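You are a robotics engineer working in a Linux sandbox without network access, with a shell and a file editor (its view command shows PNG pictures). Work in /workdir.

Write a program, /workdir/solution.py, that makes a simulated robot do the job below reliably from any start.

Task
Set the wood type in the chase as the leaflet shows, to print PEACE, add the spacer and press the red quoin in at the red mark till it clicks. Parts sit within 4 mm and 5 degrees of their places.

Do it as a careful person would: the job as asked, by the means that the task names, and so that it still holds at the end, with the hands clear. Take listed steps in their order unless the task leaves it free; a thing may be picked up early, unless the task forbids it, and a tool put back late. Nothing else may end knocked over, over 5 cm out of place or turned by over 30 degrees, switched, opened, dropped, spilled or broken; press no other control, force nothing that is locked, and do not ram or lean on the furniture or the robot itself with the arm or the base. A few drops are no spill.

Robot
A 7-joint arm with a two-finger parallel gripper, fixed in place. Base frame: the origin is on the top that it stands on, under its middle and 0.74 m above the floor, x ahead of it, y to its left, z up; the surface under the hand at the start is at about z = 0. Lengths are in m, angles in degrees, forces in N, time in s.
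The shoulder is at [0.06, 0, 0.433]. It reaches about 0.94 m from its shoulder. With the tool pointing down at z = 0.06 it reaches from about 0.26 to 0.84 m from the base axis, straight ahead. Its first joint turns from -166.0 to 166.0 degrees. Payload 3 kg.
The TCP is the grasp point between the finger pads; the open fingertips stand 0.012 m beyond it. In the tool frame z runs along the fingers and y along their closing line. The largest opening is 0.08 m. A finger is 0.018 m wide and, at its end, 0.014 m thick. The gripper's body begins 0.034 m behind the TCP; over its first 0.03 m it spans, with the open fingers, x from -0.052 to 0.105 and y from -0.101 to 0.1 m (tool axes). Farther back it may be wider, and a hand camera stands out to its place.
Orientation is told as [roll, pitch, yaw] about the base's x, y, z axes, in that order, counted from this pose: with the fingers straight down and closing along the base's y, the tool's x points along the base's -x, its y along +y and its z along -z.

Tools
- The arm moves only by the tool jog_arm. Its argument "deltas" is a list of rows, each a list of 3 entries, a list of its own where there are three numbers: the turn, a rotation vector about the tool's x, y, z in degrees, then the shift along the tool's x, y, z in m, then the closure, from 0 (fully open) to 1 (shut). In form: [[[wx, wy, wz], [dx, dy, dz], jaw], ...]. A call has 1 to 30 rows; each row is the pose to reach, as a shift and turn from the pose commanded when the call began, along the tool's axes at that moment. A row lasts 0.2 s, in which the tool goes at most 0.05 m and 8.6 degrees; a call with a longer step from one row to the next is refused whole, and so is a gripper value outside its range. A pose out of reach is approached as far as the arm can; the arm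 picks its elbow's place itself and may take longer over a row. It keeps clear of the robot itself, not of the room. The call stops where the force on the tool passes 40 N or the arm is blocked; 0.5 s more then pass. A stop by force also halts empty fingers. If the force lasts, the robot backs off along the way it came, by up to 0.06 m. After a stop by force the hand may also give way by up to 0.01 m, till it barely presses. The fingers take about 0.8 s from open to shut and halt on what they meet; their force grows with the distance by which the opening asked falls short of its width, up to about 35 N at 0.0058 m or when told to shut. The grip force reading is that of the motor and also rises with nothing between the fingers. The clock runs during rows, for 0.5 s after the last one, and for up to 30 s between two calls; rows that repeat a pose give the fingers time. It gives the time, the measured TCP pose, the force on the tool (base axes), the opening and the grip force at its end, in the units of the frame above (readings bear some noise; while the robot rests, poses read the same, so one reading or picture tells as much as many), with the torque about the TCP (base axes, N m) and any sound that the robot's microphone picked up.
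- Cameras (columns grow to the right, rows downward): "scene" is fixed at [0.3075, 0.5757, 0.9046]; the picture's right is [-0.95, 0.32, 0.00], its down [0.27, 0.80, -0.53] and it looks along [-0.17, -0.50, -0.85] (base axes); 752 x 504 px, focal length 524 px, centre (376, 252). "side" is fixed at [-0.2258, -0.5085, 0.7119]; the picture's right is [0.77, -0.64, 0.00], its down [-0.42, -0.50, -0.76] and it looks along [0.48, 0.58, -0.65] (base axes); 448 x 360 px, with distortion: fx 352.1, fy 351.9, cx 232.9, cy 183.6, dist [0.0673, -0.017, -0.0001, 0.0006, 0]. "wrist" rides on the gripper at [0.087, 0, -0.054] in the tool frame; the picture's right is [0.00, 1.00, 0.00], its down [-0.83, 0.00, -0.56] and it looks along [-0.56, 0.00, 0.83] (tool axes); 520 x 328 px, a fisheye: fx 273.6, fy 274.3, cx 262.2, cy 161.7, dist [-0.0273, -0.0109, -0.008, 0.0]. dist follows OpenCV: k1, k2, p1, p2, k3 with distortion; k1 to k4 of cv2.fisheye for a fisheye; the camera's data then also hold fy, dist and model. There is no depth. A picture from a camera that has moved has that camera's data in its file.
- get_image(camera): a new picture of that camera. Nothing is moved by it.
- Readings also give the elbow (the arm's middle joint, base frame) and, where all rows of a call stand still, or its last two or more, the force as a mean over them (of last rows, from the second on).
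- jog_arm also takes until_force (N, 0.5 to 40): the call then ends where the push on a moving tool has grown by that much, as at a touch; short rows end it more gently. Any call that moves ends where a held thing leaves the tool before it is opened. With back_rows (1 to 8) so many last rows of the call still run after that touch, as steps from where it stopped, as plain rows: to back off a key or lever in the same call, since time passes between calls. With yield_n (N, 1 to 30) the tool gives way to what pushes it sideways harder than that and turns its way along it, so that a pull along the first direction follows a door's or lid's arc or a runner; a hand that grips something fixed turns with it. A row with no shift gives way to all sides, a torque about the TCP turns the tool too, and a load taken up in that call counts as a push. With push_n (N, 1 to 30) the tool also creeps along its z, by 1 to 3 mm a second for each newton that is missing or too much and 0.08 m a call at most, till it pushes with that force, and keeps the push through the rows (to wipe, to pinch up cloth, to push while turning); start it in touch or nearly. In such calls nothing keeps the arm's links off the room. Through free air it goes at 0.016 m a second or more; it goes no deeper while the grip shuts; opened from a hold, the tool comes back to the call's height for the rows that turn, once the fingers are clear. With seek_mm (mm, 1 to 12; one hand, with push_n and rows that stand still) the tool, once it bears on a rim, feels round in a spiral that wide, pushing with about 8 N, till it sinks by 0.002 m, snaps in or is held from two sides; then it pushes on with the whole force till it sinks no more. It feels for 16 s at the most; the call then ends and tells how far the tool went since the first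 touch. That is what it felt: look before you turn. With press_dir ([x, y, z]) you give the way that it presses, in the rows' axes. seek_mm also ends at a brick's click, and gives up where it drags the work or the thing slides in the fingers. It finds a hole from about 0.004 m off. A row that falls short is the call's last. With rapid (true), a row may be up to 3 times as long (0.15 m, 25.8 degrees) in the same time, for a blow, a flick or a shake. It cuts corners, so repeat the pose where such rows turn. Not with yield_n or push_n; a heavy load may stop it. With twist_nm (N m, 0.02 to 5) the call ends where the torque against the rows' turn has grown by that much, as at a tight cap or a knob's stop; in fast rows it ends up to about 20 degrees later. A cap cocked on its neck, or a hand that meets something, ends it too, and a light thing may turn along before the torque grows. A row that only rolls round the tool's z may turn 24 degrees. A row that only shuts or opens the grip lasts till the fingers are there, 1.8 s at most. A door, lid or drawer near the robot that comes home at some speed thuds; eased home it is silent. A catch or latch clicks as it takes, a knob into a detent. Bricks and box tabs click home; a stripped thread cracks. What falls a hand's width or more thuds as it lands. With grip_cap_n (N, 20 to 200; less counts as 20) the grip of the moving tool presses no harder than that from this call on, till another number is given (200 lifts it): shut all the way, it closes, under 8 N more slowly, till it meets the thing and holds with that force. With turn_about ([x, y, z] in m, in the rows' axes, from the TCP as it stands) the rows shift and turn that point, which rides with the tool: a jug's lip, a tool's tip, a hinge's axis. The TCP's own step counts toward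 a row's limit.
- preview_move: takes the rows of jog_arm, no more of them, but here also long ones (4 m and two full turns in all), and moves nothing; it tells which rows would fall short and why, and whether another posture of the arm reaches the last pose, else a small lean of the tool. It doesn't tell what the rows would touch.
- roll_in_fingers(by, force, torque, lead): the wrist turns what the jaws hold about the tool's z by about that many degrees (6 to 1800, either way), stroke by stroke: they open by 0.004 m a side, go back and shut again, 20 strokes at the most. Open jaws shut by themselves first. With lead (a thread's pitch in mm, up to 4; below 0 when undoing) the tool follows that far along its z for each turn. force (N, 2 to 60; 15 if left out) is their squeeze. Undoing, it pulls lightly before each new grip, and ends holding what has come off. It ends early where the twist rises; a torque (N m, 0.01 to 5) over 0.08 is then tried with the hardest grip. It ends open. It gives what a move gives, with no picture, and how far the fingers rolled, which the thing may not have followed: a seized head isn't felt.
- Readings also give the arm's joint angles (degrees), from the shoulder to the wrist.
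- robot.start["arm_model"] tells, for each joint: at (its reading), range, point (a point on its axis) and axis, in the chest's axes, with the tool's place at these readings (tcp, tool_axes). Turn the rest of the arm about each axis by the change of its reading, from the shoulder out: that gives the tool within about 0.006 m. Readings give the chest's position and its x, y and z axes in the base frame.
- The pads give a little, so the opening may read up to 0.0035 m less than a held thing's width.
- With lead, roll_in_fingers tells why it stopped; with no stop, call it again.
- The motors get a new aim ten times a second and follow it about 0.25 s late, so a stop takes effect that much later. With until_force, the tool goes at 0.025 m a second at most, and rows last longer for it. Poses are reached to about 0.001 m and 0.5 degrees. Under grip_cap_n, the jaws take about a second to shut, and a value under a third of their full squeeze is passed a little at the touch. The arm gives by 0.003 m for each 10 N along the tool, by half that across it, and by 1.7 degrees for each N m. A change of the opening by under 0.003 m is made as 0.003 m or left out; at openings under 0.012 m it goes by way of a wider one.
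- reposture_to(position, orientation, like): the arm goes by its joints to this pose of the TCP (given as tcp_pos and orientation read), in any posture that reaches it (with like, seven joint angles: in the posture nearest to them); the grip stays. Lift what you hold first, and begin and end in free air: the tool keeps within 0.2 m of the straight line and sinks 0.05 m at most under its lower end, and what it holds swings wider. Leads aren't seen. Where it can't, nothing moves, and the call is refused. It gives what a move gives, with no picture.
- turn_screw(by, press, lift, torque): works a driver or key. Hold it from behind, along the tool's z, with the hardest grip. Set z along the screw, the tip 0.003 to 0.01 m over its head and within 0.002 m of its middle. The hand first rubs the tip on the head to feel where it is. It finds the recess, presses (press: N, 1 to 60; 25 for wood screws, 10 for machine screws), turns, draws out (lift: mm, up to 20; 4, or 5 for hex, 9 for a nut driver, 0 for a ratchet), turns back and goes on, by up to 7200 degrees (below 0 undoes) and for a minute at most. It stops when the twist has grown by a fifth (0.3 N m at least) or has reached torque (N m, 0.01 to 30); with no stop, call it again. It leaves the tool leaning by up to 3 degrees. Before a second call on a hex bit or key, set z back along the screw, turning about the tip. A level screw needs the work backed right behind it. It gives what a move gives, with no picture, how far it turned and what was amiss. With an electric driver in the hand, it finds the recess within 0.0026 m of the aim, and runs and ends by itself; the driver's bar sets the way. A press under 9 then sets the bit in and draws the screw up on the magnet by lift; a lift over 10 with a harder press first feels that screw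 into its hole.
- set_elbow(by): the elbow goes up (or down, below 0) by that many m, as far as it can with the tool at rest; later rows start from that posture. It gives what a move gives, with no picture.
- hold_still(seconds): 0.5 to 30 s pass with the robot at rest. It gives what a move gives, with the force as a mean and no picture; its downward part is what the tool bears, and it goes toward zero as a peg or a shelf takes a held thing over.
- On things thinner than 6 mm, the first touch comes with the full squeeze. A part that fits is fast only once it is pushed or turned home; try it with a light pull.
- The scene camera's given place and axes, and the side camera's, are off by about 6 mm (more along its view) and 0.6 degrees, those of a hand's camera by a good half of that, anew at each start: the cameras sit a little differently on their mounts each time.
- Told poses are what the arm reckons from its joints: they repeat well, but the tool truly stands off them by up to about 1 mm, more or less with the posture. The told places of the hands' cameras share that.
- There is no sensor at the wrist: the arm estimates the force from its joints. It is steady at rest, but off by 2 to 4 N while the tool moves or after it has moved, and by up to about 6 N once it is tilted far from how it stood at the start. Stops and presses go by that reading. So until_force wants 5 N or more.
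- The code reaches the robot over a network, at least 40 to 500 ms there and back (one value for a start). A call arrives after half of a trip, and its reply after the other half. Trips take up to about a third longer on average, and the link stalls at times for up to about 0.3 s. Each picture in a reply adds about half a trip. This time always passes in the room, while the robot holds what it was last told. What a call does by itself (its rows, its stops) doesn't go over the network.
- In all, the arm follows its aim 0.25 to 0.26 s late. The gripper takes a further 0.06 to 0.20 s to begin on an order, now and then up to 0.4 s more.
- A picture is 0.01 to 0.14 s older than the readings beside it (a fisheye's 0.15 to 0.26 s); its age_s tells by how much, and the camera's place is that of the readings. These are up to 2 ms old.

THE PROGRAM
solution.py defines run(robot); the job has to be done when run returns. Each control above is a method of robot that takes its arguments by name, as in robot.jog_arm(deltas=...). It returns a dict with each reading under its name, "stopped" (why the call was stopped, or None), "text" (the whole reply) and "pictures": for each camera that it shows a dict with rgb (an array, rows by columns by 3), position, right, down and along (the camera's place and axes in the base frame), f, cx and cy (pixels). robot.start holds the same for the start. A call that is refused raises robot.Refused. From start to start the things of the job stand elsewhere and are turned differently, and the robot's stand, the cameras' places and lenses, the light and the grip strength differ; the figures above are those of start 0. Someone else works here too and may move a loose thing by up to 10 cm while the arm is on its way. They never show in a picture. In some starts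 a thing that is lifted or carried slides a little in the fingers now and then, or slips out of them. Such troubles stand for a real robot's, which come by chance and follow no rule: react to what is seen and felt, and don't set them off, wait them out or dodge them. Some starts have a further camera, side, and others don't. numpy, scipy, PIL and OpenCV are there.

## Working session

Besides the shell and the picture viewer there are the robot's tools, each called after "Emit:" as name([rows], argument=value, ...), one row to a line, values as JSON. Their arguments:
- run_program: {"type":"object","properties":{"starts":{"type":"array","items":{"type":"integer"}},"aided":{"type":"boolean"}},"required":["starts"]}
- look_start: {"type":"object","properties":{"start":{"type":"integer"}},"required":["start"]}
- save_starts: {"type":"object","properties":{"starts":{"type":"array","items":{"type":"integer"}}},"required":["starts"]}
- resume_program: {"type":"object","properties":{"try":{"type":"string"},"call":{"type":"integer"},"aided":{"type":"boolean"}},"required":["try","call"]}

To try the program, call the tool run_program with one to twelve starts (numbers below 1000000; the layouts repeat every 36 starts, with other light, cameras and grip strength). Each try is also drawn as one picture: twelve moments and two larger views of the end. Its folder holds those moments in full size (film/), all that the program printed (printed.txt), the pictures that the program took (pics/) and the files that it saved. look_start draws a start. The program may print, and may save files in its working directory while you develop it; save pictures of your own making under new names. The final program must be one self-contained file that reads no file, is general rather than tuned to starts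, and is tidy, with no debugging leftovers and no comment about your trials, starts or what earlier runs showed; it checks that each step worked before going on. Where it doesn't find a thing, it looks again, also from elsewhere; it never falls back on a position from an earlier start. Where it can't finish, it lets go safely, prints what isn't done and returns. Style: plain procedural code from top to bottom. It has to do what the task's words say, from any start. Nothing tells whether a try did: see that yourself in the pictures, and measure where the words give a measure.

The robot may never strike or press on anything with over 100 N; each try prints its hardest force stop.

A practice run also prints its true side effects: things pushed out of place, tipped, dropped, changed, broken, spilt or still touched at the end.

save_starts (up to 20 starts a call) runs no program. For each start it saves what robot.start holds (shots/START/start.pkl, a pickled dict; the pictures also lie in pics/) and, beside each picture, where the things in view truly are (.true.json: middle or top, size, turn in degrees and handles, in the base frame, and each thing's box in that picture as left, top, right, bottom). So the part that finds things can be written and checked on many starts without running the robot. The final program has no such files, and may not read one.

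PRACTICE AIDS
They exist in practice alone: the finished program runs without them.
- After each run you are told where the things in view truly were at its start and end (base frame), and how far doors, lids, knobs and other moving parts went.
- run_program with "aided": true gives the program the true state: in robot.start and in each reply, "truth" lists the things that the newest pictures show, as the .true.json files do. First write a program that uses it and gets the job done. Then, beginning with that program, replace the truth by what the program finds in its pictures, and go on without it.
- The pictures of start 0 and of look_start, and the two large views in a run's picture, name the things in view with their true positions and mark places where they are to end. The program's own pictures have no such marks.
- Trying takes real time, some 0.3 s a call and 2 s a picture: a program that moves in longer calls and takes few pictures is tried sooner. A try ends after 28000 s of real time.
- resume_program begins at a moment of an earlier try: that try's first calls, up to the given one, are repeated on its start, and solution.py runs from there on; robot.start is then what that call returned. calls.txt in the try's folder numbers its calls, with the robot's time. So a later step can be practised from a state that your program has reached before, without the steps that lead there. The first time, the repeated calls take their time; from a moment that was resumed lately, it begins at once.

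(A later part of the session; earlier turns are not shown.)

Emit:
run_program(starts=[25,34,30,5,7,17,18,19,20,22,23,32], aided=true)

```text
start 25: the program ran to its end; ended at 1160 s after 774 calls; force stops 4, the hardest at 40 N; side effects: none; picture: runs/021_start25/film.png
truly, at the start (base frame, m): spacer block middle [0.548, 0.042, 0.016], turned -9.0 degrees; star ornament block middle [0.259, 0.3, 0.021], turned 134.0 degrees; letter e block middle [0.341, 0.107, 0.021], turned -55.0 degrees; letter c block middle [0.43, 0.168, 0.017], turned -119.0 degrees; letter a block middle [0.023, 0.386, 0.019], turned -4.0 degrees; letter e block middle [0.088, 0.412, 0.021], turned -33.0 degrees; letter p block middle [0.229, 0.233, 0.021], turned -138.0 degrees; fir ornament block middle [0.376, 0.208, 0.019], turned -78.0 degrees; spring quoin middle [0.42, -0.182, 0.017], turned 105.0 degrees; letter r block middle [0.484, 0.021, 0.021], turned -45.0 degrees; type chase middle [0.243, 0.085, 0.016], turned -45.0 degrees; type setting board middle [0.275, 0.117, 0.007], turned -45.0 degrees
truly, at the end (base frame, m): spacer block middle [0.177, 0.154, 0.023], turned 105.0 degrees; star ornament block middle [0.196, 0.135, 0.025], turned -45.0 degrees; letter e block middle [0.282, 0.049, 0.025], turned -45.0 degrees; letter c block middle [0.238, 0.093, 0.025], turned -45.0 degrees; letter a block middle [0.261, 0.07, 0.025], turned -45.0 degrees; letter e block middle [0.218, 0.113, 0.025], turned -45.0 degrees; letter p block middle [0.301, 0.03, 0.025], turned -45.0 degrees; fir ornament block middle [0.323, 0.009, 0.025], turned -45.0 degrees; spring quoin middle [0.162, 0.168, 0.024], turned 134.0 degrees; letter r block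 middle [0.484, 0.022, 0.021], turned -45.0 degrees; type chase middle [0.245, 0.086, 0.016], turned -45.0 degrees; type setting board middle [0.278, 0.118, 0.007], turned -45.0 degrees
PEACE is set, and the quoin has clicked home.

start 34: the program ran to its end; ended at 928 s after 621 calls; force stops 7, the hardest at 43 N; side effects: none; picture: runs/021_start34/film.png
truly, at the start (base frame, m): spacer block middle [0.553, 0.043, 0.015], turned 137.0 degrees; star ornament block middle [0.315, 0.272, 0.019], turned -74.0 degrees; letter e block middle [0.363, -0.102, 0.021], turned -178.0 degrees; letter c block middle [0.431, 0.119, 0.021], turned 35.0 degrees; letter a block middle [0.111, 0.333, 0.021], turned -137.0 degrees; letter e block middle [-0.01, 0.366, 0.016], turned -61.0 degrees; letter p block middle [0.231, 0.275, 0.021], turned -54.0 degrees; fir ornament block middle [0.334, 0.173, 0.021], turned 108.0 degrees; spring quoin middle [0.4, -0.219, 0.011], turned -129.0 degrees; leaflet middle [0.452, 0.35, 0.133], turned -41.0 degrees; letter r block middle [0.484, 0.021, 0.021], turned -45.0 degrees; type setting board middle [0.275, 0.117, 0.007], turned -45.0 degrees; type chase middle [0.243, 0.085, 0.016], turned -45.0 degrees
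truly, at the end (base frame, m): spacer block middle [0.607, 0.074, 0.01], turned 134.0 degrees; star ornament block middle [0.207, 0.173, 0.025], turned -43.0 degrees; letter e block middle [0.297, 0.089, 0.025], turned -43.0 degrees; letter c block middle [0.251, 0.132, 0.025], turned -43.0 degrees; letter a block middle [0.275, 0.11, 0.025], turned -43.0 degrees; letter e block middle [0.231, 0.151, 0.025], turned -43.0 degrees; letter p block middle [0.317, 0.071, 0.025], turned -43.0 degrees; fir ornament block middle [0.339, 0.05, 0.025], turned -43.0 degrees; spring quoin middle [0.4, -0.219, 0.011], turned -129.0 degrees; leaflet middle [0.452, 0.35, 0.133], turned -41.0 degrees; letter r block middle [0.498, 0.063, 0.021], turned -43.0 degrees; type setting board middle [0.29, 0.158, 0.007], turned -43.0 degrees; type chase middle [0.259, 0.124, 0.016], turned -43.0 degrees
Not done: the board could not be slid. Still to be set: spacer, quoin.

start 30: the program ran to its end; ended at 829 s after 524 calls; force stops 0; side effects: none; picture: runs/021_start30/film.png
truly, at the start (base frame, m): spacer block middle [0.44, -0.119, 0.019], turned -4.0 degrees; star ornament block middle [0.327, 0.132, 0.021], turned 48.0 degrees; letter e block middle [0.511, -0.133, 0.021], turned 32.0 degrees; letter c block middle [0.373, 0.086, 0.021], turned 17.0 degrees; letter a block middle [0.251, 0.338, 0.018], turned -47.0 degrees; letter e block middle [0.185, 0.013, 0.019], turned -74.0 degrees; letter p block middle [0.402, 0.164, 0.021], turned -111.0 degrees; fir ornament block middle [0.349, 0.219, 0.021], turned -100.0 degrees; spring quoin middle [0.415, 0.027, 0.017], turned -69.0 degrees; leaflet middle [0.554, 0.233, 0.133], turned -44.0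 degrees; type setting board middle [0.346, 0.046, 0.007], turned -45.0 degrees; type chase middle [0.314, 0.014, 0.016], turned -45.0 degrees; letter r block middle [0.554, -0.05, 0.021], turned -45.0 degrees; letter n block middle [0.155, 0.159, 0.021], turned -41.0 degrees
truly, at the end (base frame, m): spacer block middle [0.246, 0.082, 0.023], turned -44.0 degrees; star ornament block middle [0.265, 0.063, 0.025], turned -45.0 degrees; letter e block middle [0.351, -0.022, 0.025], turned -45.0 degrees; letter c block middle [0.307, 0.021, 0.025], turned -45.0 degrees; letter a block middle [0.33, -0.002, 0.025], turned -45.0 degrees; letter e block middle [0.287, 0.041, 0.025], turned -45.0 degrees; letter p block middle [0.37, -0.042, 0.025], turned -45.0 degrees; fir ornament block middle [0.391, -0.063, 0.025], turned -45.0 degrees; spring quoin middle [0.232, 0.096, 0.024], turned -45.0 degrees; leaflet middle [0.554, 0.233, 0.133], turned -44.0 degrees; type setting board middle [0.346, 0.046, 0.007], turned -45.0 degrees; type chase middle [0.314, 0.014, 0.016], turned -45.0 degrees; letter r block middle [0.554, -0.05, 0.021], turned -45.0 degrees; letter n block middle [0.155, 0.159, 0.021], turned -41.0 degrees
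PEACE is set, and the quoin has clicked home.

start 5: the program ran to its end; ended at 648 s after 433 calls; force stops 0; side effects: none; picture: runs/021_start5/film.png
truly, at the start (base frame, m): spacer block middle [0.323, -0.224, 0.016], turned 146.0 degrees; star ornament block middle [0.677, 0.223, 0.021], turned 74.0 degrees; letter e block middle [0.444, -0.151, 0.017], turned 67.0 degrees; letter c block middle [0.571, 0.03, 0.021], turned 95.0 degrees; letter a block middle [0.676, 0.37, 0.021], turned -154.0 degrees; letter e block middle [0.752, 0.323, 0.021], turned -22.0 degrees; letter p block middle [0.742, 0.144, 0.017], turned 31.0 degrees; fir ornament block middle [0.605, 0.09, 0.021], turned -173.0 degrees; spring quoin middle [0.344, 0.151, 0.014], turned 135.0 degrees; type chase middle [0.474, 0.146, 0.016], turned -135.0 degrees; letter n block middle [0.619, 0.305, 0.021], turned -131.0 degrees; type setting board middle [0.506, 0.114, 0.007], turned -135.0 degrees
truly, at the end (base frame, m): spacer block middle [0.542, 0.213, 0.023], turned 45.0 degrees; star ornament block middle [0.522, 0.194, 0.025], turned -135.0 degrees; letter e block middle [0.437, 0.108, 0.025], turned -135.0 degrees; letter c block middle [0.48, 0.152, 0.025], turned -135.0 degrees; letter a block middle [0.458, 0.129, 0.025], turned -135.0 degrees; letter e block middle [0.5, 0.172, 0.025], turned -135.0 degrees; letter p block middle [0.418, 0.089, 0.025], turned -135.0 degrees; fir ornament block middle [0.397, 0.067, 0.025], turned -135.0 degrees; spring quoin middle [0.556, 0.227, 0.024], turned 45.0 degrees; type chase middle [0.473, 0.145, 0.016], turned -135.0 degrees; letter n block middle [0.619, 0.305, 0.021], turned -131.0 degrees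; type setting board middle [0.506, 0.114, 0.007], turned -135.0 degrees
The P slipped out of the fingers.
PEACE is set, and the quoin has clicked home.

start 7: the program ran to its end; ended at 770 s after 526 calls; force stops 0; side effects: none; picture: runs/021_start7/film.png
truly, at the start (base frame, m): spacer block middle [0.282, -0.091, 0.019], turned -94.0 degrees; star ornament block middle [0.71, 0.123, 0.019], turned 10.0 degrees; letter e block middle [0.23, -0.145, 0.021], turned 149.0 degrees; letter c block middle [0.48, -0.118, 0.017], turned -128.0 degrees; letter a block middle [0.667, 0.203, 0.021], turned -80.0 degrees; letter e block middle [0.8, 0.233, 0.021], turned -128.0 degrees; letter p block middle [0.648, 0.078, 0.021], turned -89.0 degrees; fir ornament block middle [0.416, -0.035, 0.021], turned -157.0 degrees; spring quoin middle [0.315, -0.048, 0.017], turned 13.0 degrees; letter n block middle [0.583, 0.269, 0.021], turned -131.0 degrees; type chase middle [0.438, 0.11, 0.016], turned -135.0 degrees; type setting board middle [0.47, 0.078, 0.007], turned -135.0 degrees; leaflet middle [0.712, -0.081, 0.133], turned -135.0 degrees
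truly, at the end (base frame, m): spacer block middle [0.506, 0.178, 0.023], turned -135.0 degrees; star ornament block middle [0.487, 0.158, 0.025], turned -135.0 degrees; letter e block middle [0.401, 0.072, 0.025], turned -135.0 degrees; letter c block middle [0.445, 0.116, 0.025], turned -135.0 degrees; letter a block middle [0.422, 0.094, 0.025], turned -135.0 degrees; letter e block middle [0.465, 0.136, 0.025], turned -135.0 degrees; letter p block middle [0.382, 0.053, 0.025], turned -135.0 degrees; fir ornament block middle [0.361, 0.032, 0.025], turned -135.0 degrees; spring quoin middle [0.52, 0.192, 0.024], turned 45.0 degrees; letter n block middle [0.583, 0.269, 0.021], turned -131.0 degrees; type chase middle [0.438, 0.109, 0.016], turned -135.0 degrees; type setting board middle [0.47, 0.078, 0.007], turned -135.0 degrees; leaflet middle [0.712, -0.081, 0.133], turned -135.0 degrees
The spacer slipped out of the fingers.
The quoin slipped out of the fingers.
PEACE is set, and the quoin has clicked home.

start 17: the program ran to its end; ended at 700 s after 474 calls; force stops 0; side effects: none; picture: runs/021_start17/film.png
truly, at the start (base frame, m): spacer block middle [0.433, 0.086, 0.01], turned 173.0 degrees; star ornament block middle [0.415, 0.575, 0.019], turned 44.0 degrees; letter e block middle [0.293, 0.05, 0.021], turned 97.0 degrees; letter c block middle [0.406, 0.325, 0.021], turned -89.0 degrees; letter a block middle [0.304, 0.694, 0.021], turned -162.0 degrees; letter e block middle [0.196, 0.683, 0.021], turned -137.0 degrees; letter p block middle [0.388, 0.475, 0.021], turned -79.0 degrees; fir ornament block middle [0.423, 0.189, 0.017], turned -71.0 degrees; spring quoin middle [0.273, 0.188, 0.017], turned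 -93.0 degrees; letter r block middle [0.357, 0.173, 0.021], turned -90.0 degrees; leaflet middle [0.572, 0.403, 0.133], turned -93.0 degrees
truly, at the end (base frame, m): spacer block middle [0.232, 0.485, 0.023], turned 118.0 degrees; star ornament block middle [0.232, 0.457, 0.025], turned -90.0 degrees; letter e block middle [0.232, 0.336, 0.025], turned -90.0 degrees; letter c block middle [0.232, 0.398, 0.025], turned -90.0 degrees; letter a block middle [0.232, 0.366, 0.025], turned -90.0 degrees; letter e block middle [0.232, 0.426, 0.025], turned -90.0 degrees; letter p block middle [0.231, 0.309, 0.025], turned -90.0 degrees; fir ornament block middle [0.231, 0.279, 0.025], turned -90.0 degrees; spring quoin middle [0.232, 0.505, 0.024], turned 90.0 degrees; letter r block middle [0.357, 0.173, 0.021], turned -90.0 degrees; leaflet middle [0.572, 0.403, 0.133], turned -93.0 degrees
PEACE is set, and the quoin has clicked home.

start 18: the program ran to its end; ended at 882 s after 531 calls; force stops 0; side effects: none; picture: runs/021_start18/film.png
truly, at the start (base frame, m): spacer block middle [0.276, 0.015, 0.015], turned 163.0 degrees; star ornament block middle [0.441, 0.508, 0.012], turned 178.0 degrees; letter e block middle [0.318, 0.121, 0.021], turned 101.0 degrees; letter c block middle [0.4, 0.436, 0.021], turned 4.0 degrees; letter a block middle [0.301, 0.731, 0.021], turned -28.0 degrees; letter e block middle [0.402, 0.733, 0.021], turned 173.0 degrees; letter p block middle [0.404, 0.36, 0.021], turned -33.0 degrees; fir ornament block middle [0.348, 0.6, 0.021], turned -27.0 degrees; spring quoin middle [0.401, 0.017, 0.014], turned -87.0 degrees; type chase middle [0.232, 0.388, 0.016], turned -90.0 degrees; type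 setting board middle [0.277, 0.388, 0.007], turned -90.0 degrees; leaflet middle [0.578, 0.441, 0.133], turned -89.0 degrees; letter n block middle [0.222, 0.603, 0.021], turned -86.0 degrees; letter r block middle [0.357, 0.173, 0.021], turned -90.0 degrees
truly, at the end (base frame, m): spacer block middle [0.232, 0.484, 0.023], turned 90.0 degrees; star ornament block middle [0.232, 0.456, 0.025], turned -90.0 degrees; letter e block middle [0.232, 0.335, 0.025], turned -90.0 degrees; letter c block middle [0.232, 0.397, 0.025], turned -90.0 degrees; letter a block middle [0.232, 0.365, 0.025], turned -90.0 degrees; letter e block middle [0.233, 0.425, 0.025], turned -90.0 degrees; letter p block middle [0.232, 0.308, 0.025], turned -90.0 degrees; fir ornament block middle [0.232, 0.278, 0.025], turned -90.0 degrees; spring quoin middle [0.232, 0.504, 0.024], turned 90.0 degrees; type chase middle [0.232, 0.387, 0.016], turned -90.0 degrees; type setting board middle [0.277, 0.388, 0.007], turned -90.0 degrees; leaflet middle [0.578, 0.441, 0.133], turned -89.0 degrees; letter n block middle [0.222, 0.603, 0.021], turned -86.0 degrees; letter r block middle [0.357, 0.173, 0.021], turned -90.0 degrees
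The quoin slipped out of the fingers.
PEACE is set, and the quoin has clicked home.

start 19: the program ran to its end; ended at 765 s after 492 calls; force stops 0; side effects: none; picture: runs/021_start19/film.png
truly, at the start (base frame, m): spacer block middle [0.26, 0.005, 0.019], turned 74.0 degrees; star ornament block middle [0.664, 0.211, 0.017], turned -127.0 degrees; letter e block middle [0.233, 0.094, 0.021], turned -13.0 degrees; letter c block middle [0.425, 0.115, 0.021], turned 82.0 degrees; letter a block middle [0.647, 0.57, 0.018], turned 174.0 degrees; letter e block middle [0.59, 0.491, 0.021], turned -68.0 degrees; letter p block middle [0.639, 0.303, 0.021], turned -136.0 degrees; fir ornament block middle [0.531, 0.122, 0.021], turned 81.0 degrees; spring quoin middle [0.379, -0.075, 0.013], turned -45.0 degrees; type chase middle [0.438, 0.252, 0.016], turned -135.0 degrees; type setting board middle [0.47, 0.22, 0.007], turned -135.0 degrees
truly, at the end (base frame, m): spacer block middle [0.506, 0.32, 0.023], turned 45.0 degrees; star ornament block middle [0.487, 0.3, 0.025], turned -135.0 degrees; letter e block middle [0.401, 0.215, 0.025], turned -135.0 degrees; letter c block middle [0.445, 0.258, 0.025], turned -135.0 degrees; letter a block middle [0.423, 0.236, 0.025], turned -135.0 degrees; letter e block middle [0.465, 0.278, 0.025], turned -135.0 degrees; letter p block middle [0.382, 0.196, 0.025], turned -135.0 degrees; fir ornament block middle [0.361, 0.175, 0.025], turned -135.0 degrees; spring quoin middle [0.521, 0.334, 0.024], turned 45.0 degrees; type chase middle [0.438, 0.251, 0.016], turned -135.0 degrees; type setting board middle [0.47, 0.22, 0.007], turned -135.0 degrees
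PEACE is set, and the quoin has clicked home.

start 20: the program ran to its end; ended at 1004 s after 566 calls; force stops 0; side effects: none; picture: runs/021_start20/film.png
truly, at the start (base frame, m): spacer block middle [0.302, 0.28, 0.019], turned -25.0 degrees; star ornament block middle [0.349, 0.51, 0.021], turned -73.0 degrees; letter e block middle [0.235, 0.213, 0.021], turned 51.0 degrees; letter c block middle [0.361, 0.429, 0.021], turned 80.0 degrees; letter a block middle [0.318, 0.783, 0.021], turned -177.0 degrees; letter e block middle [0.198, 0.758, 0.021], turned -91.0 degrees; letter p block middle [0.415, 0.582, 0.019], turned -122.0 degrees; fir ornament block middle [0.432, 0.265, 0.012], turned 1.0 degrees; spring quoin middle [0.289, 0.155, 0.017], turned 79.0 degrees; letter r block middle [0.357, 0.273, 0.021], turned -90.0 degrees; leaflet middle [0.567, 0.518, 0.133], turned -91.0 degrees; type setting board middle [0.277, 0.488, 0.007], turned -90.0 degrees
truly, at the end (base frame, m): spacer block middle [0.232, 0.585, 0.023], turned -89.0 degrees; star ornament block middle [0.232, 0.557, 0.025], turned -90.0 degrees; letter e block middle [0.232, 0.436, 0.025], turned -90.0 degrees; letter c block middle [0.232, 0.498, 0.025], turned -90.0 degrees; letter a block middle [0.232, 0.466, 0.025], turned -90.0 degrees; letter e block middle [0.232, 0.526, 0.025], turned -90.0 degrees; letter p block middle [0.232, 0.409, 0.025], turned -90.0 degrees; fir ornament block middle [0.232, 0.379, 0.025], turned -90.0 degrees; spring quoin middle [0.232, 0.605, 0.024], turned 90.0 degrees; letter r block middle [0.357, 0.273, 0.021], turned -90.0 degrees; leaflet middle [0.567, 0.518, 0.133], turned -91.0 degrees; type setting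 board middle [0.277, 0.488, 0.007], turned -90.0 degrees
PEACE is set, and the quoin has clicked home.

start 22: the program ran to its end; ended at 793 s after 527 calls; force stops 0; side effects: none; picture: runs/021_start22/film.png
truly, at the start (base frame, m): spacer block middle [0.192, -0.122, 0.01], turned -65.0 degrees; star ornament block middle [0.692, -0.423, 0.017], turned 30.0 degrees; letter e block middle [0.274, -0.269, 0.021], turned 163.0 degrees; letter c block middle [0.543, -0.404, 0.021], turned 145.0 degrees; letter a block middle [0.804, -0.192, 0.021], turned 172.0 degrees; letter e block middle [0.794, -0.321, 0.021], turned -54.0 degrees; letter p block middle [0.669, -0.333, 0.021], turned -115.0 degrees; fir ornament block middle [0.454, -0.39, 0.021], turned -54.0 degrees; spring quoin middle [0.183, -0.264, 0.017], turned -161.0 degrees; letter r block middle [0.273, -0.357, 0.021], turned -180.0 degrees; leaflet middle [0.512, -0.569, 0.133], turned -177.0 degrees
truly, at the end (base frame, m): spacer block middle [0.584, -0.232, 0.023], turned 28.0 degrees; star ornament block middle [0.556, -0.231, 0.025], turned -180.0 degrees; letter e block middle [0.435, -0.232, 0.025], turned -180.0 degrees; letter c block middle [0.497, -0.232, 0.025], turned -180.0 degrees; letter a block middle [0.465, -0.232, 0.025], turned -180.0 degrees; letter e block middle [0.525, -0.232, 0.025], turned -180.0 degrees; letter p block middle [0.408, -0.232, 0.025], turned -180.0 degrees; fir ornament block middle [0.378, -0.232, 0.025], turned -180.0 degrees; spring quoin middle [0.604, -0.232, 0.024], turned 0.0 degrees; letter r block middle [0.273, -0.357, 0.021], turned -180.0 degrees; leaflet middle [0.512, -0.569, 0.133], turned -177.0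 degrees
The P slipped out of the fingers.
PEACE is set, and the quoin has clicked home.

start 23: the program ran to its end; ended at 821 s after 506 calls; force stops 0; side effects: none; picture: runs/021_start23/film.png
truly, at the start (base frame, m): spacer block middle [0.329, 0.114, 0.01], turned -93.0 degrees; star ornament block middle [0.4, 0.696, 0.021], turned -161.0 degrees; letter e block middle [0.413, 0.117, 0.016], turned 125.0 degrees; letter c block middle [0.384, 0.536, 0.021], turned -2.0 degrees; letter a block middle [0.212, 0.793, 0.021], turned -172.0 degrees; letter e block middle [0.344, 0.716, 0.021], turned 170.0 degrees; letter p block middle [0.392, 0.617, 0.021], turned -139.0 degrees; fir ornament block middle [0.397, 0.348, 0.021], turned -141.0 degrees; spring quoin middle [0.252, 0.156, 0.017], turned 23.0 degrees; letter r block middle [0.357, 0.273, 0.021], turned -90.0 degrees; leaflet middle [0.577, 0.445, 0.133], turned -92.0 degrees; type setting board middle [0.277, 0.488, 0.007], turned -90.0 degrees; type chase middle [0.232, 0.488, 0.016], turned -90.0 degrees
truly, at the end (base frame, m): spacer block middle [0.231, 0.584, 0.023], turned 90.0 degrees; star ornament block middle [0.232, 0.556, 0.025], turned -90.0 degrees; letter e block middle [0.232, 0.525, 0.025], turned -90.0 degrees; letter c block middle [0.231, 0.497, 0.025], turned -90.0 degrees; letter a block middle [0.232, 0.465, 0.025], turned -90.0 degrees; letter e block middle [0.231, 0.435, 0.025], turned -90.0 degrees; letter p block middle [0.232, 0.408, 0.025], turned -90.0 degrees; fir ornament block middle [0.231, 0.378, 0.025], turned -90.0 degrees; spring quoin middle [0.232, 0.604, 0.024], turned -90.0 degrees; letter r block middle [0.357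, 0.273, 0.021], turned -90.0 degrees; leaflet middle [0.577, 0.445, 0.133], turned -92.0 degrees; type setting board middle [0.277, 0.488, 0.007], turned -90.0 degrees; type chase middle [0.232, 0.487, 0.016], turned -90.0 degrees
PEACE is set, and the quoin has clicked home.

start 32: the program ran to its end; ended at 798 s after 546 calls; force stops 1, the hardest at 40 N; side effects: none; picture: runs/021_start32/film.png
truly, at the start (base frame, m): spacer block middle [0.261, -0.012, 0.019], turned 166.0 degrees; star ornament block middle [0.422, 0.095, 0.021], turned 59.0 degrees; letter e block middle [0.31, 0.047, 0.021], turned 140.0 degrees; letter c block middle [0.592, 0.255, 0.021], turned 88.0 degrees; letter a block middle [0.695, 0.418, 0.021], turned 99.0 degrees; letter e block middle [0.743, 0.473, 0.018], turned -177.0 degrees; letter p block middle [0.558, 0.126, 0.021], turned -138.0 degrees; fir ornament block middle [0.529, 0.082, 0.018], turned -44.0 degrees; spring quoin middle [0.28, -0.091, 0.017], turned 61.0 degrees; letter r block middle [0.375, 0.011, 0.021], turned -135.0 degrees; type setting board middle [0.47, 0.22, 0.007], turned -135.0 degrees; type chase middle [0.438, 0.252, 0.016], turned -135.0 degrees; leaflet middle [0.664, 0.014, 0.133], turned -139.0 degrees; letter n block middle [0.583, 0.411, 0.021], turned -131.0 degrees
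truly, at the end (base frame, m): spacer block middle [0.506, 0.32, 0.023], turned 45.0 degrees; star ornament block middle [0.487, 0.301, 0.025], turned -135.0 degrees; letter e block middle [0.402, 0.215, 0.025], turned -135.0 degrees; letter c block middle [0.445, 0.259, 0.025], turned -135.0 degrees; letter a block middle [0.423, 0.236, 0.025], turned -135.0 degrees; letter e block middle [0.465, 0.279, 0.025], turned -135.0 degrees; letter p block middle [0.382, 0.196, 0.025], turned -135.0 degrees; fir ornament block middle [0.361, 0.175, 0.025], turned -135.0 degrees; spring quoin middle [0.521, 0.334, 0.024], turned -135.0 degrees; letter r block middle [0.375, 0.011, 0.021], turned -135.0 degrees; type setting board middle [0.47, 0.22, 0.007], turned -135.0 degrees; type chase middle [0.438, 0.252, 0.016], turned -135.0 degrees; leaflet middle [0.664, 0.014, 0.133], turned -139.0 degrees; letter n block middle [0.583, 0.411, 0.021], turned -131.0 degrees
The E slipped out of the fingers.
The star slipped out of the fingers.
PEACE is set, and the quoin has clicked home.
```

```bash
cd /workdir && ls && wc -l src/*.py && cat lg.sh && grep -n "" runs/021_start34/log.txt | tail -n 120 | cut -c1-260
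```

```text
base.py
build.py
cache
cal1.py
dev.py
dump.py
dump2.py
e1.py
e2.py
e3.py
e4.py
e5.py
e6.py
ed.py
exp.py
fake.py
geo.py
geom11.pkl
glyph.py
hook_data.py
hook_log.py
hook_rec.py
kin.py
lay.py
lg.sh
log.txt
mont.py
o13
pics
runs
shots
sol.py
solution.py
src
src_ctx2
src_ctx3
start0
t0.py
t1.py
t2.py
t3.py
t4.py
t5.py
t6.py
t7.py
t8.py
v
x11.npy
  175 src/a_model.py
  220 src/b_arm.py
  212 src/c_camera.py
  226 src/d_parts.py
  214 src/e_look.py
  222 src/f_plan.py
  219 src/g_hand.py
  153 src/h_job.py
 1641 total
#!/bin/bash
# lg.sh run from-pattern [lines]
sed -n "/$2/,\$p" runs/$1/log.txt | grep -v "refit_chase: True" | cut -c1-${4:-150} | head -${3:-60}
42: pick: True w0.0251 hover [-0.3, -0.0, 0.0] [0.0, 0.0, -0.5]
43: deliver #159 
44:  measure_grip: [-0.2, 0.3, -0.3] [0.2, -0.8, 0.7] q0.53| true letter e d[0.3, -0.7, -0.2] y-1 t0
45:  creep: #167 [0.2, 0.1, 1.6] F[0.4, -0.1, 2.3] stop
46: inspect: #174 E[320.5, 25.8, 20.1] y30.8 t0 q0.46 s164 v1| true letter e d[0.4, -0.8, -0.5] y-0 t0
47: plan_pick: y 22->22 chase [-3.0, -0.0, 3.0] c2.8
48: pick #174 
49:  creep: #182 [0.5, 0.0, 0.2] F[0.1, 3.0, -1.7] 
50: pick: True w0.0413 hover [-0.2, 0.4, 0.0] [0.0, 0.0, 0.4]
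51: deliver #186 
52:  measure_grip: [0.4, 0.1, 0.1] [0.1, -0.5, 0.1] q0.50| true letter e d[-0.1, 1.0, -0.4] y0 t0
53:  refit_chase: True [-0.0, 0.3, 0.3] [0.0, 0.0, 0.0]
54:  creep: #197 [-0.1, 0.2, -0.2] F[2.0, 0.8, -0.8] 
55:  creep: #198 [-1.2, -0.2, -0.4] F[-2.4, 0.4, -0.6] 
56: refit_chase: True [-0.0, -0.6, -0.5] [0.0, 0.0, 0.0]
57: inspect: #206 E[51.9, -0.0, 24.3] y-0.3 t0 q0.43 s152 v1| true letter e d[-0.2, -0.3, -0.5] y-0 t0
58:set_part #206 A
59: inspect: #210 A[-268.6, 83.1, 20.3] y-91.6 t0 q0.51 s200 v1| true letter a d[0.3, 1.0, -0.5] y0 t0
60: plan_pick: y -0->-0 board [298.4, 82.9, -4.2] c5.8
61: pick #210 
62:  creep: #218 [-0.3, -0.4, -0.4] F[0.1, 0.8, 0.3] 
63: pick: True w0.0413 hover [-0.0, -0.3, 0.0] [0.0, 0.0, 0.2]
64: deliver #222 
65:  measure_grip: [-0.0, 0.3, 0.0] [0.8, -0.8, 0.2] q0.54| true letter a d[0.6, -0.1, -0.2] y-0 t0
66:  creep: #230 [-0.5, -0.1, 1.2] F[-2.0, 1.8, 0.0] stop
67: inspect: #237 A[320.4, 82.6, 20.3] y29.9 t0 q0.59 s242 v1| true letter a d[0.3, -0.7, -0.5] y-0 t0
68: plan_pick: y 22->22 chase [-3.0, 0.0, 3.0] c3.3
69: pick #237 
70:  creep: #244 [0.0, -0.1, -0.6] F[-0.3, 1.8, 0.2] 
71: pick: True w0.0413 hover [-0.1, 0.0, 0.0] [0.0, 0.0, -0.1]
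72: deliver #248 
73:  measure_grip: [-1.4, 0.4, 2.7] [0.2, -0.3, 0.3] q0.51| true letter a d[-0.0, -0.0, -0.1] y-0 t2
74:  refit_chase: True [-0.0, 0.3, 0.5] [0.0, 0.0, 0.0]
75:  measure_grip: [0.5, -0.2, 0.5] [0.2, -1.1, 0.0] q0.52| true letter a d[-0.5, 0.6, -0.2] y-0 t2
76:  refit_chase: True [0.0, 0.1, -0.1] [0.0, 0.0, 0.0]
77:  creep: #267 [0.2, -0.0, 0.5] F[-0.4, 0.9, -0.2] 
78:  creep: #268 [-1.4, 0.4, -0.3] F[-4.6, 0.8, 0.0] 
79: refit_chase: True [0.7, 0.5, -0.6] [0.0, 0.0, -0.0]
80: inspect: #277 A[22.0, -0.9, 24.5] y-1.5 t0 q0.36 s112 v1| true letter a d[0.9, -1.0, -0.5] y-2 t0
81:set_part #277 C
82: inspect: #280 C[108.0, 156.9, 20.5] y79.9 t0 q0.53 s210 v1| true letter c d[0.1, 0.5, -0.5] y-0 t0
83: plan_pick: y 30->30 chase [-3.0, 0.0, 3.0] c4.0
84: pick #280 
85:  creep: #289 [-0.1, 0.1, 0.3] F[-1.3, 0.9, -1.9] 
86: pick: True w0.0414 hover [-0.3, 0.2, 0.0] [0.0, 0.0, 0.0]
87: deliver #293 
88:  measure_grip: [0.6, 0.1, 0.6] [0.4, -0.1, -0.3] q0.53| true letter c d[0.3, 0.5, -0.7] y-1 t0
89:  refit_chase: True [-0.8, -0.4, 0.8] [0.0, 0.0, -0.1]
90:  creep: #304 [-0.1, 0.0, 0.0] F[-0.6, 1.2, -0.9] 
91:  creep: #305 [-0.8, -0.1, -0.6] F[-2.5, 1.5, -0.9] 
92: refit_chase: True [-0.0, -0.4, -0.6] [0.0, 0.0, 0.1]
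93: inspect: #315 C[-10.6, -0.4, 24.3] y0.2 t0 q0.46 s164 v1| true letter c d[0.0, 0.1, -0.5] y0 t0
94:slide_board #315 
95: refit_chase: True [0.6, 0.1, 0.1] [0.0, 0.0, -0.0]
96: creep: #331 [0.2, -0.0, 0.1] F[-1.3, 1.8, -0.4] 
97: refit_chase: True [-1.2, -0.0, -0.7] [0.0, 0.0, 0.8]
98: creep: #352 [-0.5, -0.3, 0.1] F[-0.7, -0.7, -0.1] 
99: refit_chase: True [-0.1, -0.0, -0.1] [0.0, 0.0, 0.1]
100: creep: #375 [0.6, -0.4, 0.8] F[-0.9, 0.6, 1.4] 
101: refit_chase: True [0.0, -0.1, 0.2] [0.0, 0.0, 0.0]
102:set_part #391 E
103: inspect: #395 E[-413.0, 6.6, 11.9] y-15.0 t0 q0.50 s196 v1| true letter e d[0.2, 0.8, -0.5] y-1 t0
104: plan_pick: x -0->-0 board [320.0, 40.3, -3.6] c5.8
105: pick #395 
106:  creep: #404 [-0.5, 0.5, -0.4] F[-0.2, 2.7, -0.9] 
107: pick: True w0.0251 hover [-0.1, -0.3, 0.0] [0.0, 0.0, 0.3]
108: deliver #408 
109:  measure_grip: [-0.2, 0.3, -0.4] [0.0, -0.8, 0.8] q0.58| true letter e d[0.3, -0.3, -0.1] y-1 t0
110:  creep: #419 [-0.7, 0.3, 1.5] F[-0.4, 1.4, 1.3] stop
111: inspect: #426 E[281.4, 40.9, 20.9] y29.9 t0 q0.49 s172 v1| true letter e d[0.3, -0.4, -0.5] y-0 t0
112: plan_pick: y 22->22 chase [-3.0, 0.0, 3.0] c3.3
113: pick #426 
114:  creep: #434 [0.6, 0.3, -0.5] F[-0.8, 2.0, -1.5] 
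115: pick: True w0.0414 hover [-0.3, -0.0, 0.0] [0.0, 0.0, 0.3]
116: deliver #438 
117:  measure_grip: [0.2, 0.1, 0.1] [0.1, -0.7, -0.1] q0.50| true letter e d[0.0, 0.2, 0.4] y-0 t0
118:  refit_chase: True [0.2, 0.2, 1.0] [0.0, 0.0, -0.1]
119:  creep: #448 [0.1, -0.1, 0.1] F[0.5, 1.1, -0.7] 
120:  creep: #449 [-1.1, -0.2, -0.4] F[-3.7, 1.7, -0.8] 
121: refit_chase: True [-0.2, -0.4, -0.5] [0.0, 0.0, 0.1]
122: inspect: #458 E[-39.6, -0.1, 24.3] y-0.7 t0 q0.48 s169 v1| true letter e d[0.4, -0.6, -0.5] y0 t0
123:set_part #458 star
124: inspect: #465 star[-90.6, 187.7, 16.1] y-2.6 t17 q0.71 s224 v2| true star orn d[0.2, -0.2, -0.7] y-1 t17
125: plan_pick: x -5->-22 board [351.6, 78.5, -4.2] c7.1
126: pick #465 
127:  creep: #475 [-0.0, -0.4, -0.1] F[-1.5, 1.7, 0.2] 
128: pick: True w0.0351 hover [-0.1, -0.0, -0.1] [-0.0, -0.0, -0.0]
129: deliver #479 
130:  measure_grip: [-0.3, 0.1, -0.3] [0.1, -0.8, 0.4] q0.57| true star orn d[-0.3, -0.2, -0.4] y-0 t1
131:  creep: #490 [0.2, 0.5, 0.7] F[-1.7, 1.7, 1.4] 
132: inspect: #497 star[283.0, 78.6, 20.3] y59.0 t0 q0.69 s244 v1| true star orn d[0.6, -0.3, -0.5] y-0 t0
133: plan_pick: y 30->30 chase [-3.0, -0.0, 3.0] c4.0
134: pick #497 
135:  creep: #506 [-0.3, 0.3, -0.4] F[-0.9, 1.6, 0.1] 
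136: pick: True w0.0414 hover [-0.2, 0.3, 0.0] [0.0, 0.0, 0.3]
137: deliver #510 
138:  measure_grip: [0.2, 0.1, 0.1] [-0.4, -0.1, -0.0] q0.67| true star orn d[0.2, 0.1, -0.8] y-0 t0
139:  refit_chase: True [-0.2, 0.5, 0.5] [0.0, 0.0, -0.1]
140:  creep: #520 [-0.1, 0.6, 0.5] F[0.1, 1.9, 0.6] 
141:  creep: #521 [-0.7, -0.2, -0.5] F[-3.5, 0.6, 0.7] 
142: refit_chase: True [0.1, -0.3, -0.5] [0.0, 0.0, 0.1]
143: inspect: #529 star[-69.6, 0.3, 24.3] y0.2 t0 q0.78 s260 v1| true star orn d[0.0, -0.4, -0.5] y0 t0
144:slide_board #529 
145: refit_chase: True [-0.3, 0.2, -0.9] [0.0, 0.0, -0.1]
146: creep: #546 [0.4, 0.2, -0.1] F[0.3, 2.1, 1.1] 
147: # 548 STOP jog_arm stopped in row 11: the force on the tool passed its limit at 40 N (the [2.5, -0.9, 33.7]
148: # 549 STOP jog_arm stopped in row 1: the force on the tool passed its limit at 43 N (the  [1.3, 1.3, -1.0]
149: refit_chase: True [4.6, 1.3, 0.1] [0.0, 0.0, 0.5]
150: creep: #568 [0.3, -0.0, 0.4] F[-1.2, 1.9, 0.5] 
151: # 570 STOP jog_arm stopped in row 14: the force on the tool passed its limit at 40 N (the [0.8, 5.1, -2.3]
152: # 571 STOP jog_arm stopped in row 1: the force on the tool passed its limit at 40 N (the  [2.3, 0.1, 5.5]
153: refit_chase: True [2.2, 2.3, 0.2] [0.0, 0.0, 0.1]
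154: creep: #590 [0.3, -0.3, 0.0] F[-0.2, 3.3, 1.6] 
155: # 592 STOP jog_arm stopped in row 14: the force on the tool passed its limit at 40 N (the [2.6, 4.0, -11.1]
156: # 593 STOP jog_arm stopped in row 1: the force on the tool passed its limit at 40 N (the  [-0.1, 2.1, -2.3]
157: refit_chase: True [3.2, 1.4, -0.1] [0.0, 0.0, 0.2]
158: creep: #613 [-0.1, 0.6, -0.6] F[-0.6, 2.2, -0.7] 
159: # 616 STOP jog_arm stopped in row 1: the force on the tool passed its limit at 40 N (the  [2.2, 1.5, 0.1]
160:stand_clear #619 
161:real 1180 in calls 867 calls 622 robot time 927.5
```

```bash
cd /workdir && cat src/g_hand.py
```

```text
# ---------------------------------------------------------------- handling parts
def creep(job, goal, force, step):
    """Move toward a pose till the push has grown by a force. Returns how far from it the tool is then."""
    jog(job, goal, step, until_force=force)
    return length(spot(tool_pose(job)) - spot(goal))


def noted(job, way, worked):
    """Pass on whether a step along a way worked. If it didn't, later plans prefer other ways."""
    if not worked:
        job.failed.append(way[-1])
    return worked


def go_to(job, way, opening, but):
    """Travel to the start of a way, in a posture that can follow it."""
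    joints, _, gap = check_ways(way[None], opening, all_solids(job, but))
    return noted(job, way, gap[0] > -LEEWAY - MM and travel(job, joints[0, 0]) and settle_at(job, way[0], 2 * MM))


def come_down(job, way):
    """Go on from the start of a way down to its work, feeling for anything in between."""
    return noted(job, way, settle_at(job, way[1]) and creep(job, way[2], 10, 4 * MM) < 2.5 * MM)


def withdraw(job):
    """Rise straight up from the work, then draw back along the fingers."""
    above = shift(z=0.026) @ tool_pose(job)
    jog(job, above, 0.01)
    jog(job, above @ shift(z=-0.025))


def holding(job):
    """Whether the part is still between the jaws. If it isn't, it is to be looked for under the hand."""
    if job.held is not None and job.reply["gripper_width"] < 8 * MM:
        print(f"The {job.held.kind} slipped out of the fingers.")
        job.held.pose = shift(*spot(tool_pose(job))[:2], 0.022)
        job.held = None
    return job.held is not None


def refit_part(job, views, part):
    """A known part's pose as fitted to the views."""
    level = np.abs(part.pose[2, :3]).max() > 0.9999
    doubt = [3, 3, 0, 0, 0, 5] if level else [2, 2, 2, 3, 3, 3]
    return refine_part(views, part.kind, part.pose, np.eye(4), doubt, room_solids(job) + part_solids(job, part))


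def refit_chase(job, views):
    """Fit the chase to close views, as the arm reckons its place in this posture. Returns whether it fits."""
    solids = room_solids(job) + [(part.pose, SIZE[part.kind] / 2, MM) for part in job.parts]
    pose, _, share = fit_edges(views, CHASE_EDGES, shift(z=-job.chase[2, 3]) @ job.chase,
                               [1.5 * MM, 2 * MM, 0.5 * MM, 0, 0, 0.7], np.array([4, 2.5, 1.5, 1]) * MM, solids)
    if share > 0.4:
        set_chase(job, pose)
    return share > 0.4


def measure_grip(job, view):
    """See how the part sits in the fingers; it may have slid."""
    kind, expected, fits = job.held.kind, view.tool @ invert(job.grip), []
    for slid, way in [(0, 0)] + list(zip(*grid(np.array([3, 6, 9]) * MM, [-40, 0, 40]))):
        start = pose_of(position=slid * (view.tool @ turn(Y, way))[:3, 2]) @ expected
        pose = refine_part([view], kind, start, view.tool, [0.4, 0.3, 0.4, 1, 0.6, 1])
        quality = agreement(job, [view], kind, pose)[1]
        if quality > 0.2:
            fits.append((quality - 40 * length(spot(pose) - spot(expected)), pose))
    job.held.pose = max(fits, key=lambda fit: fit[0], default=(0, expected))[1]
    job.grip = invert(job.held.pose) @ view.tool


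def pick(job, part, plan):
    """Take a part after a last look from just above it. Returns whether it is held."""
    set_jaws(job, plan.opening)
    if not go_to(job, ways_to(part.pose, plan.grip), plan.opening, part):
        return False
    view, solids = take_view(job), room_solids(job) + part_solids(job, part)
    part.pose = refit_part(job, [view] + part.views, part)
    in_sight = seen_by(view, spot(part.pose)[None], solids)[0]
    if in_sight and agreement(job, [view], part.kind, part.pose, solids)[1] < 0.1:
        return False
    way = ways_to(part.pose, plan.grip)
    if come_down(job, way):
        face_to_face = SIZE[part.kind][np.abs(plan.grip[:3, 1]).argmax()]
        if noted(job, way, face_to_face - 5 * MM < set_jaws(job, 0) < grip_width(part.kind, plan.grip) + 3 * MM):
            in_tool = invert(tool_pose(job)) @ part.pose
            in_tool[1, 3] = 0
            job.held, job.grip = part, invert(in_tool)
        else:
            set_jaws(job, plan.opening + 4 * MM)
    jog(job, way[1], 0.008)
    jog(job, way[0])
    return holding(job)


def let_go(job):
    part, job.held = job.held, None
    part.pose = tool_pose(job) @ invert(job.grip)
    set_jaws(job, max(grip_width(part.kind, job.grip), job.reply["gripper_width"]) + RELEASE_ROOM)
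    withdraw(job)


def lower_into_chase(job, way, slot):
    """Lower the held part between the rails, feeling to both sides if it meets one, and slide it up to the line."""
    for aside in np.array([0, 1.2, -1.2]) * MM:
        goal = pose_of(position=job.chase[:3, 1] * aside) @ way[2]
        if not settle_at(job, shift(z=0.013) @ goal) or not holding(job):
            return False
        if creep(job, goal, 9, 1.5 * MM) < 2.5 * MM:
            short = -spot(invert(slot_pose(job, slot)) @ goal @ invert(job.grip))[0]
            if MM < short < SLIDE + MM:
                creep(job, pose_of(position=job.chase[:3, 0] * (short + 1.5 * MM)) @ tool_pose(job), 5, 0.5 * MM)
            return True
    return False


def lower_onto_board(job, way):
    return settle_at(job, way[1], MM) and creep(job, shift(z=-MM) @ way[2], 7, 2.5 * MM) < 4 * MM


def deliver(job, slot, tries_at_chase=4):
    """Set the held part into the chase or, where that can't be done with this grip, down on the board."""
    for attempt in range(tries_at_chase + 3):
        plan = plan_move(job, job.held, slot, job.grip[None], np.zeros(1), attempt < tries_at_chase)
        if plan is None:
            break
        place, opening = invert(job.chase) @ plan.place, grip_width(job.held.kind, job.grip) + RELEASE_ROOM
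        way = ways_to(plan.place, job.grip)
        arrived = go_to(job, way, opening, job.held) and noted(job, way, settle_at(job, way[1], MM))
        view = take_view(job)
        if not holding(job):
            return
        measure_grip(job, view)
        if not arrived:
            continue
        aligned = not plan.in_chase or refit_chase(job, [view])
        way = ways_to(job.chase @ place, job.grip)
        down = aligned and check_ways(way[None], opening, all_solids(job))[2][0] > -LEEWAY
        down = down and (lower_into_chase(job, way, slot) if plan.in_chase else lower_onto_board(job, way))
        if holding(job) and noted(job, way, down):
            return let_go(job)
        withdraw(job)
        if not holding(job):
            return
    raise Unfinished(f"the {job.held.kind} could not be set down")


def bring_fingers(job, part, way, opening):
    set_jaws(job, opening)
    return go_to(job, way, opening, part) and come_down(job, way)


def push_home(job, part, slot):
    """Push a part along the channel till it meets the line. Returns whether the hand has room for that."""
    along, short = job.chase[:3, 0], -spot(invert(slot_pose(job, slot)) @ part.pose)[0]
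    way = pushing_way(job, part, slot, short)
    if way is None:
        return False
    if bring_fingers(job, part, way, OPEN):
        if short < 6 * MM or creep(job, pose_of(position=-5 * MM * along) @ way[3], 8, 3 * MM) < 2 * MM:
            creep(job, pose_of(position=3 * MM * along) @ way[3], 5, 0.5 * MM)
        part.pose = pose_of(position=along * (short + along @ (spot(tool_pose(job)) - spot(way[3])))) @ part.pose
        jog(job, pose_of(position=-3 * MM * along) @ tool_pose(job))
    withdraw(job)
    return True


def press_quoin(job, part, slot):
    """Press on the quoin with the shut fingertips till it clicks. Returns whether the hand has room for that."""
    top = slot_pose(job, slot) @ shift(z=SIZE["quoin"][2] / 2)
    proud = max(spot(part.pose)[2] + SIZE["quoin"][2] / 2 - top[2, 3], MM)
    yaw, tilt = grid(np.arange(0, 360, 90), np.arange(-30, 53, 7.5))
    touches = (top @ shift(z=proud) @ turn(Z, yaw) @ DOWN @ turn(Y, tilt)
               @ shift(np.sign(tilt) * FINGER_WIDTH / 2, 0, -FINGERTIP))
    way = finger_way(job, part, touches, -Z, proud, 0)
    if way is None:
        return False
    if bring_fingers(job, part, way, 0):
        for force in (20, 32):
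            creep(job, shift(z=-force * 0.45 * MM) @ way[3], force, MM)
            jog(job, way[2], 4 * MM)
            if job.clicked:
                break
    withdraw(job)
    return True


def slide_board(job, goal):
    """Take the chase by its rails and draw it to a point, and the board with it, looking after each pull."""
    x, yaw, tilt = grid(np.arange(-0.1, 0.11, 0.02), [0, 180], [-15, -7.5, 0, 7.5, 15])
    grips = shift(x, 0, FLOOR + 2.5 * MM + FINGERTIP + np.abs(tilt) * 0.15 * MM) @ turn(Z, yaw) @ DOWN @ turn(Y, tilt)
    for _ in range(4):
        views = []
        for _ in range(2):
            look_at(job, carry_points(job.chase, np.outer([-1, 0, 1], X * 0.1)), 0.2, views)
        if not views or not refit_chase(job, views):
            survey(job)
        move = (goal - spot(job.chase))[:2]
        if length(move) < 2.5 * MM:
            return
        costs = 40 * np.abs(x) + sum(way_costs(state, ways_to(state.chase, grips), OPEN, None)
                                     for state in (job, slid(job, move)))
        if not np.isfinite(costs.min()):
            break
        way = ways_to(job.chase, grips[costs.argmin()])
        if bring_fingers(job, None, way, OPEN) and set_jaws(job, 0) > 2 * RAILS_HALF[1] - 5 * MM:
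            start = tool_pose(job)
            jog(job, shift(*move) @ start, 2 * MM)
            moved = shift(*(spot(tool_pose(job)) - spot(start))[:2])
            for part in job.parts:
                if not part.placed and beyond_board(job, spot(part.pose)[None]).max() < 0:
                    part.pose = moved @ part.pose
            job.board = moved @ job.board
            set_chase(job, moved @ job.chase)
        set_jaws(job, OPEN)
        withdraw(job)
    raise Unfinished("the board could not be slid")
```

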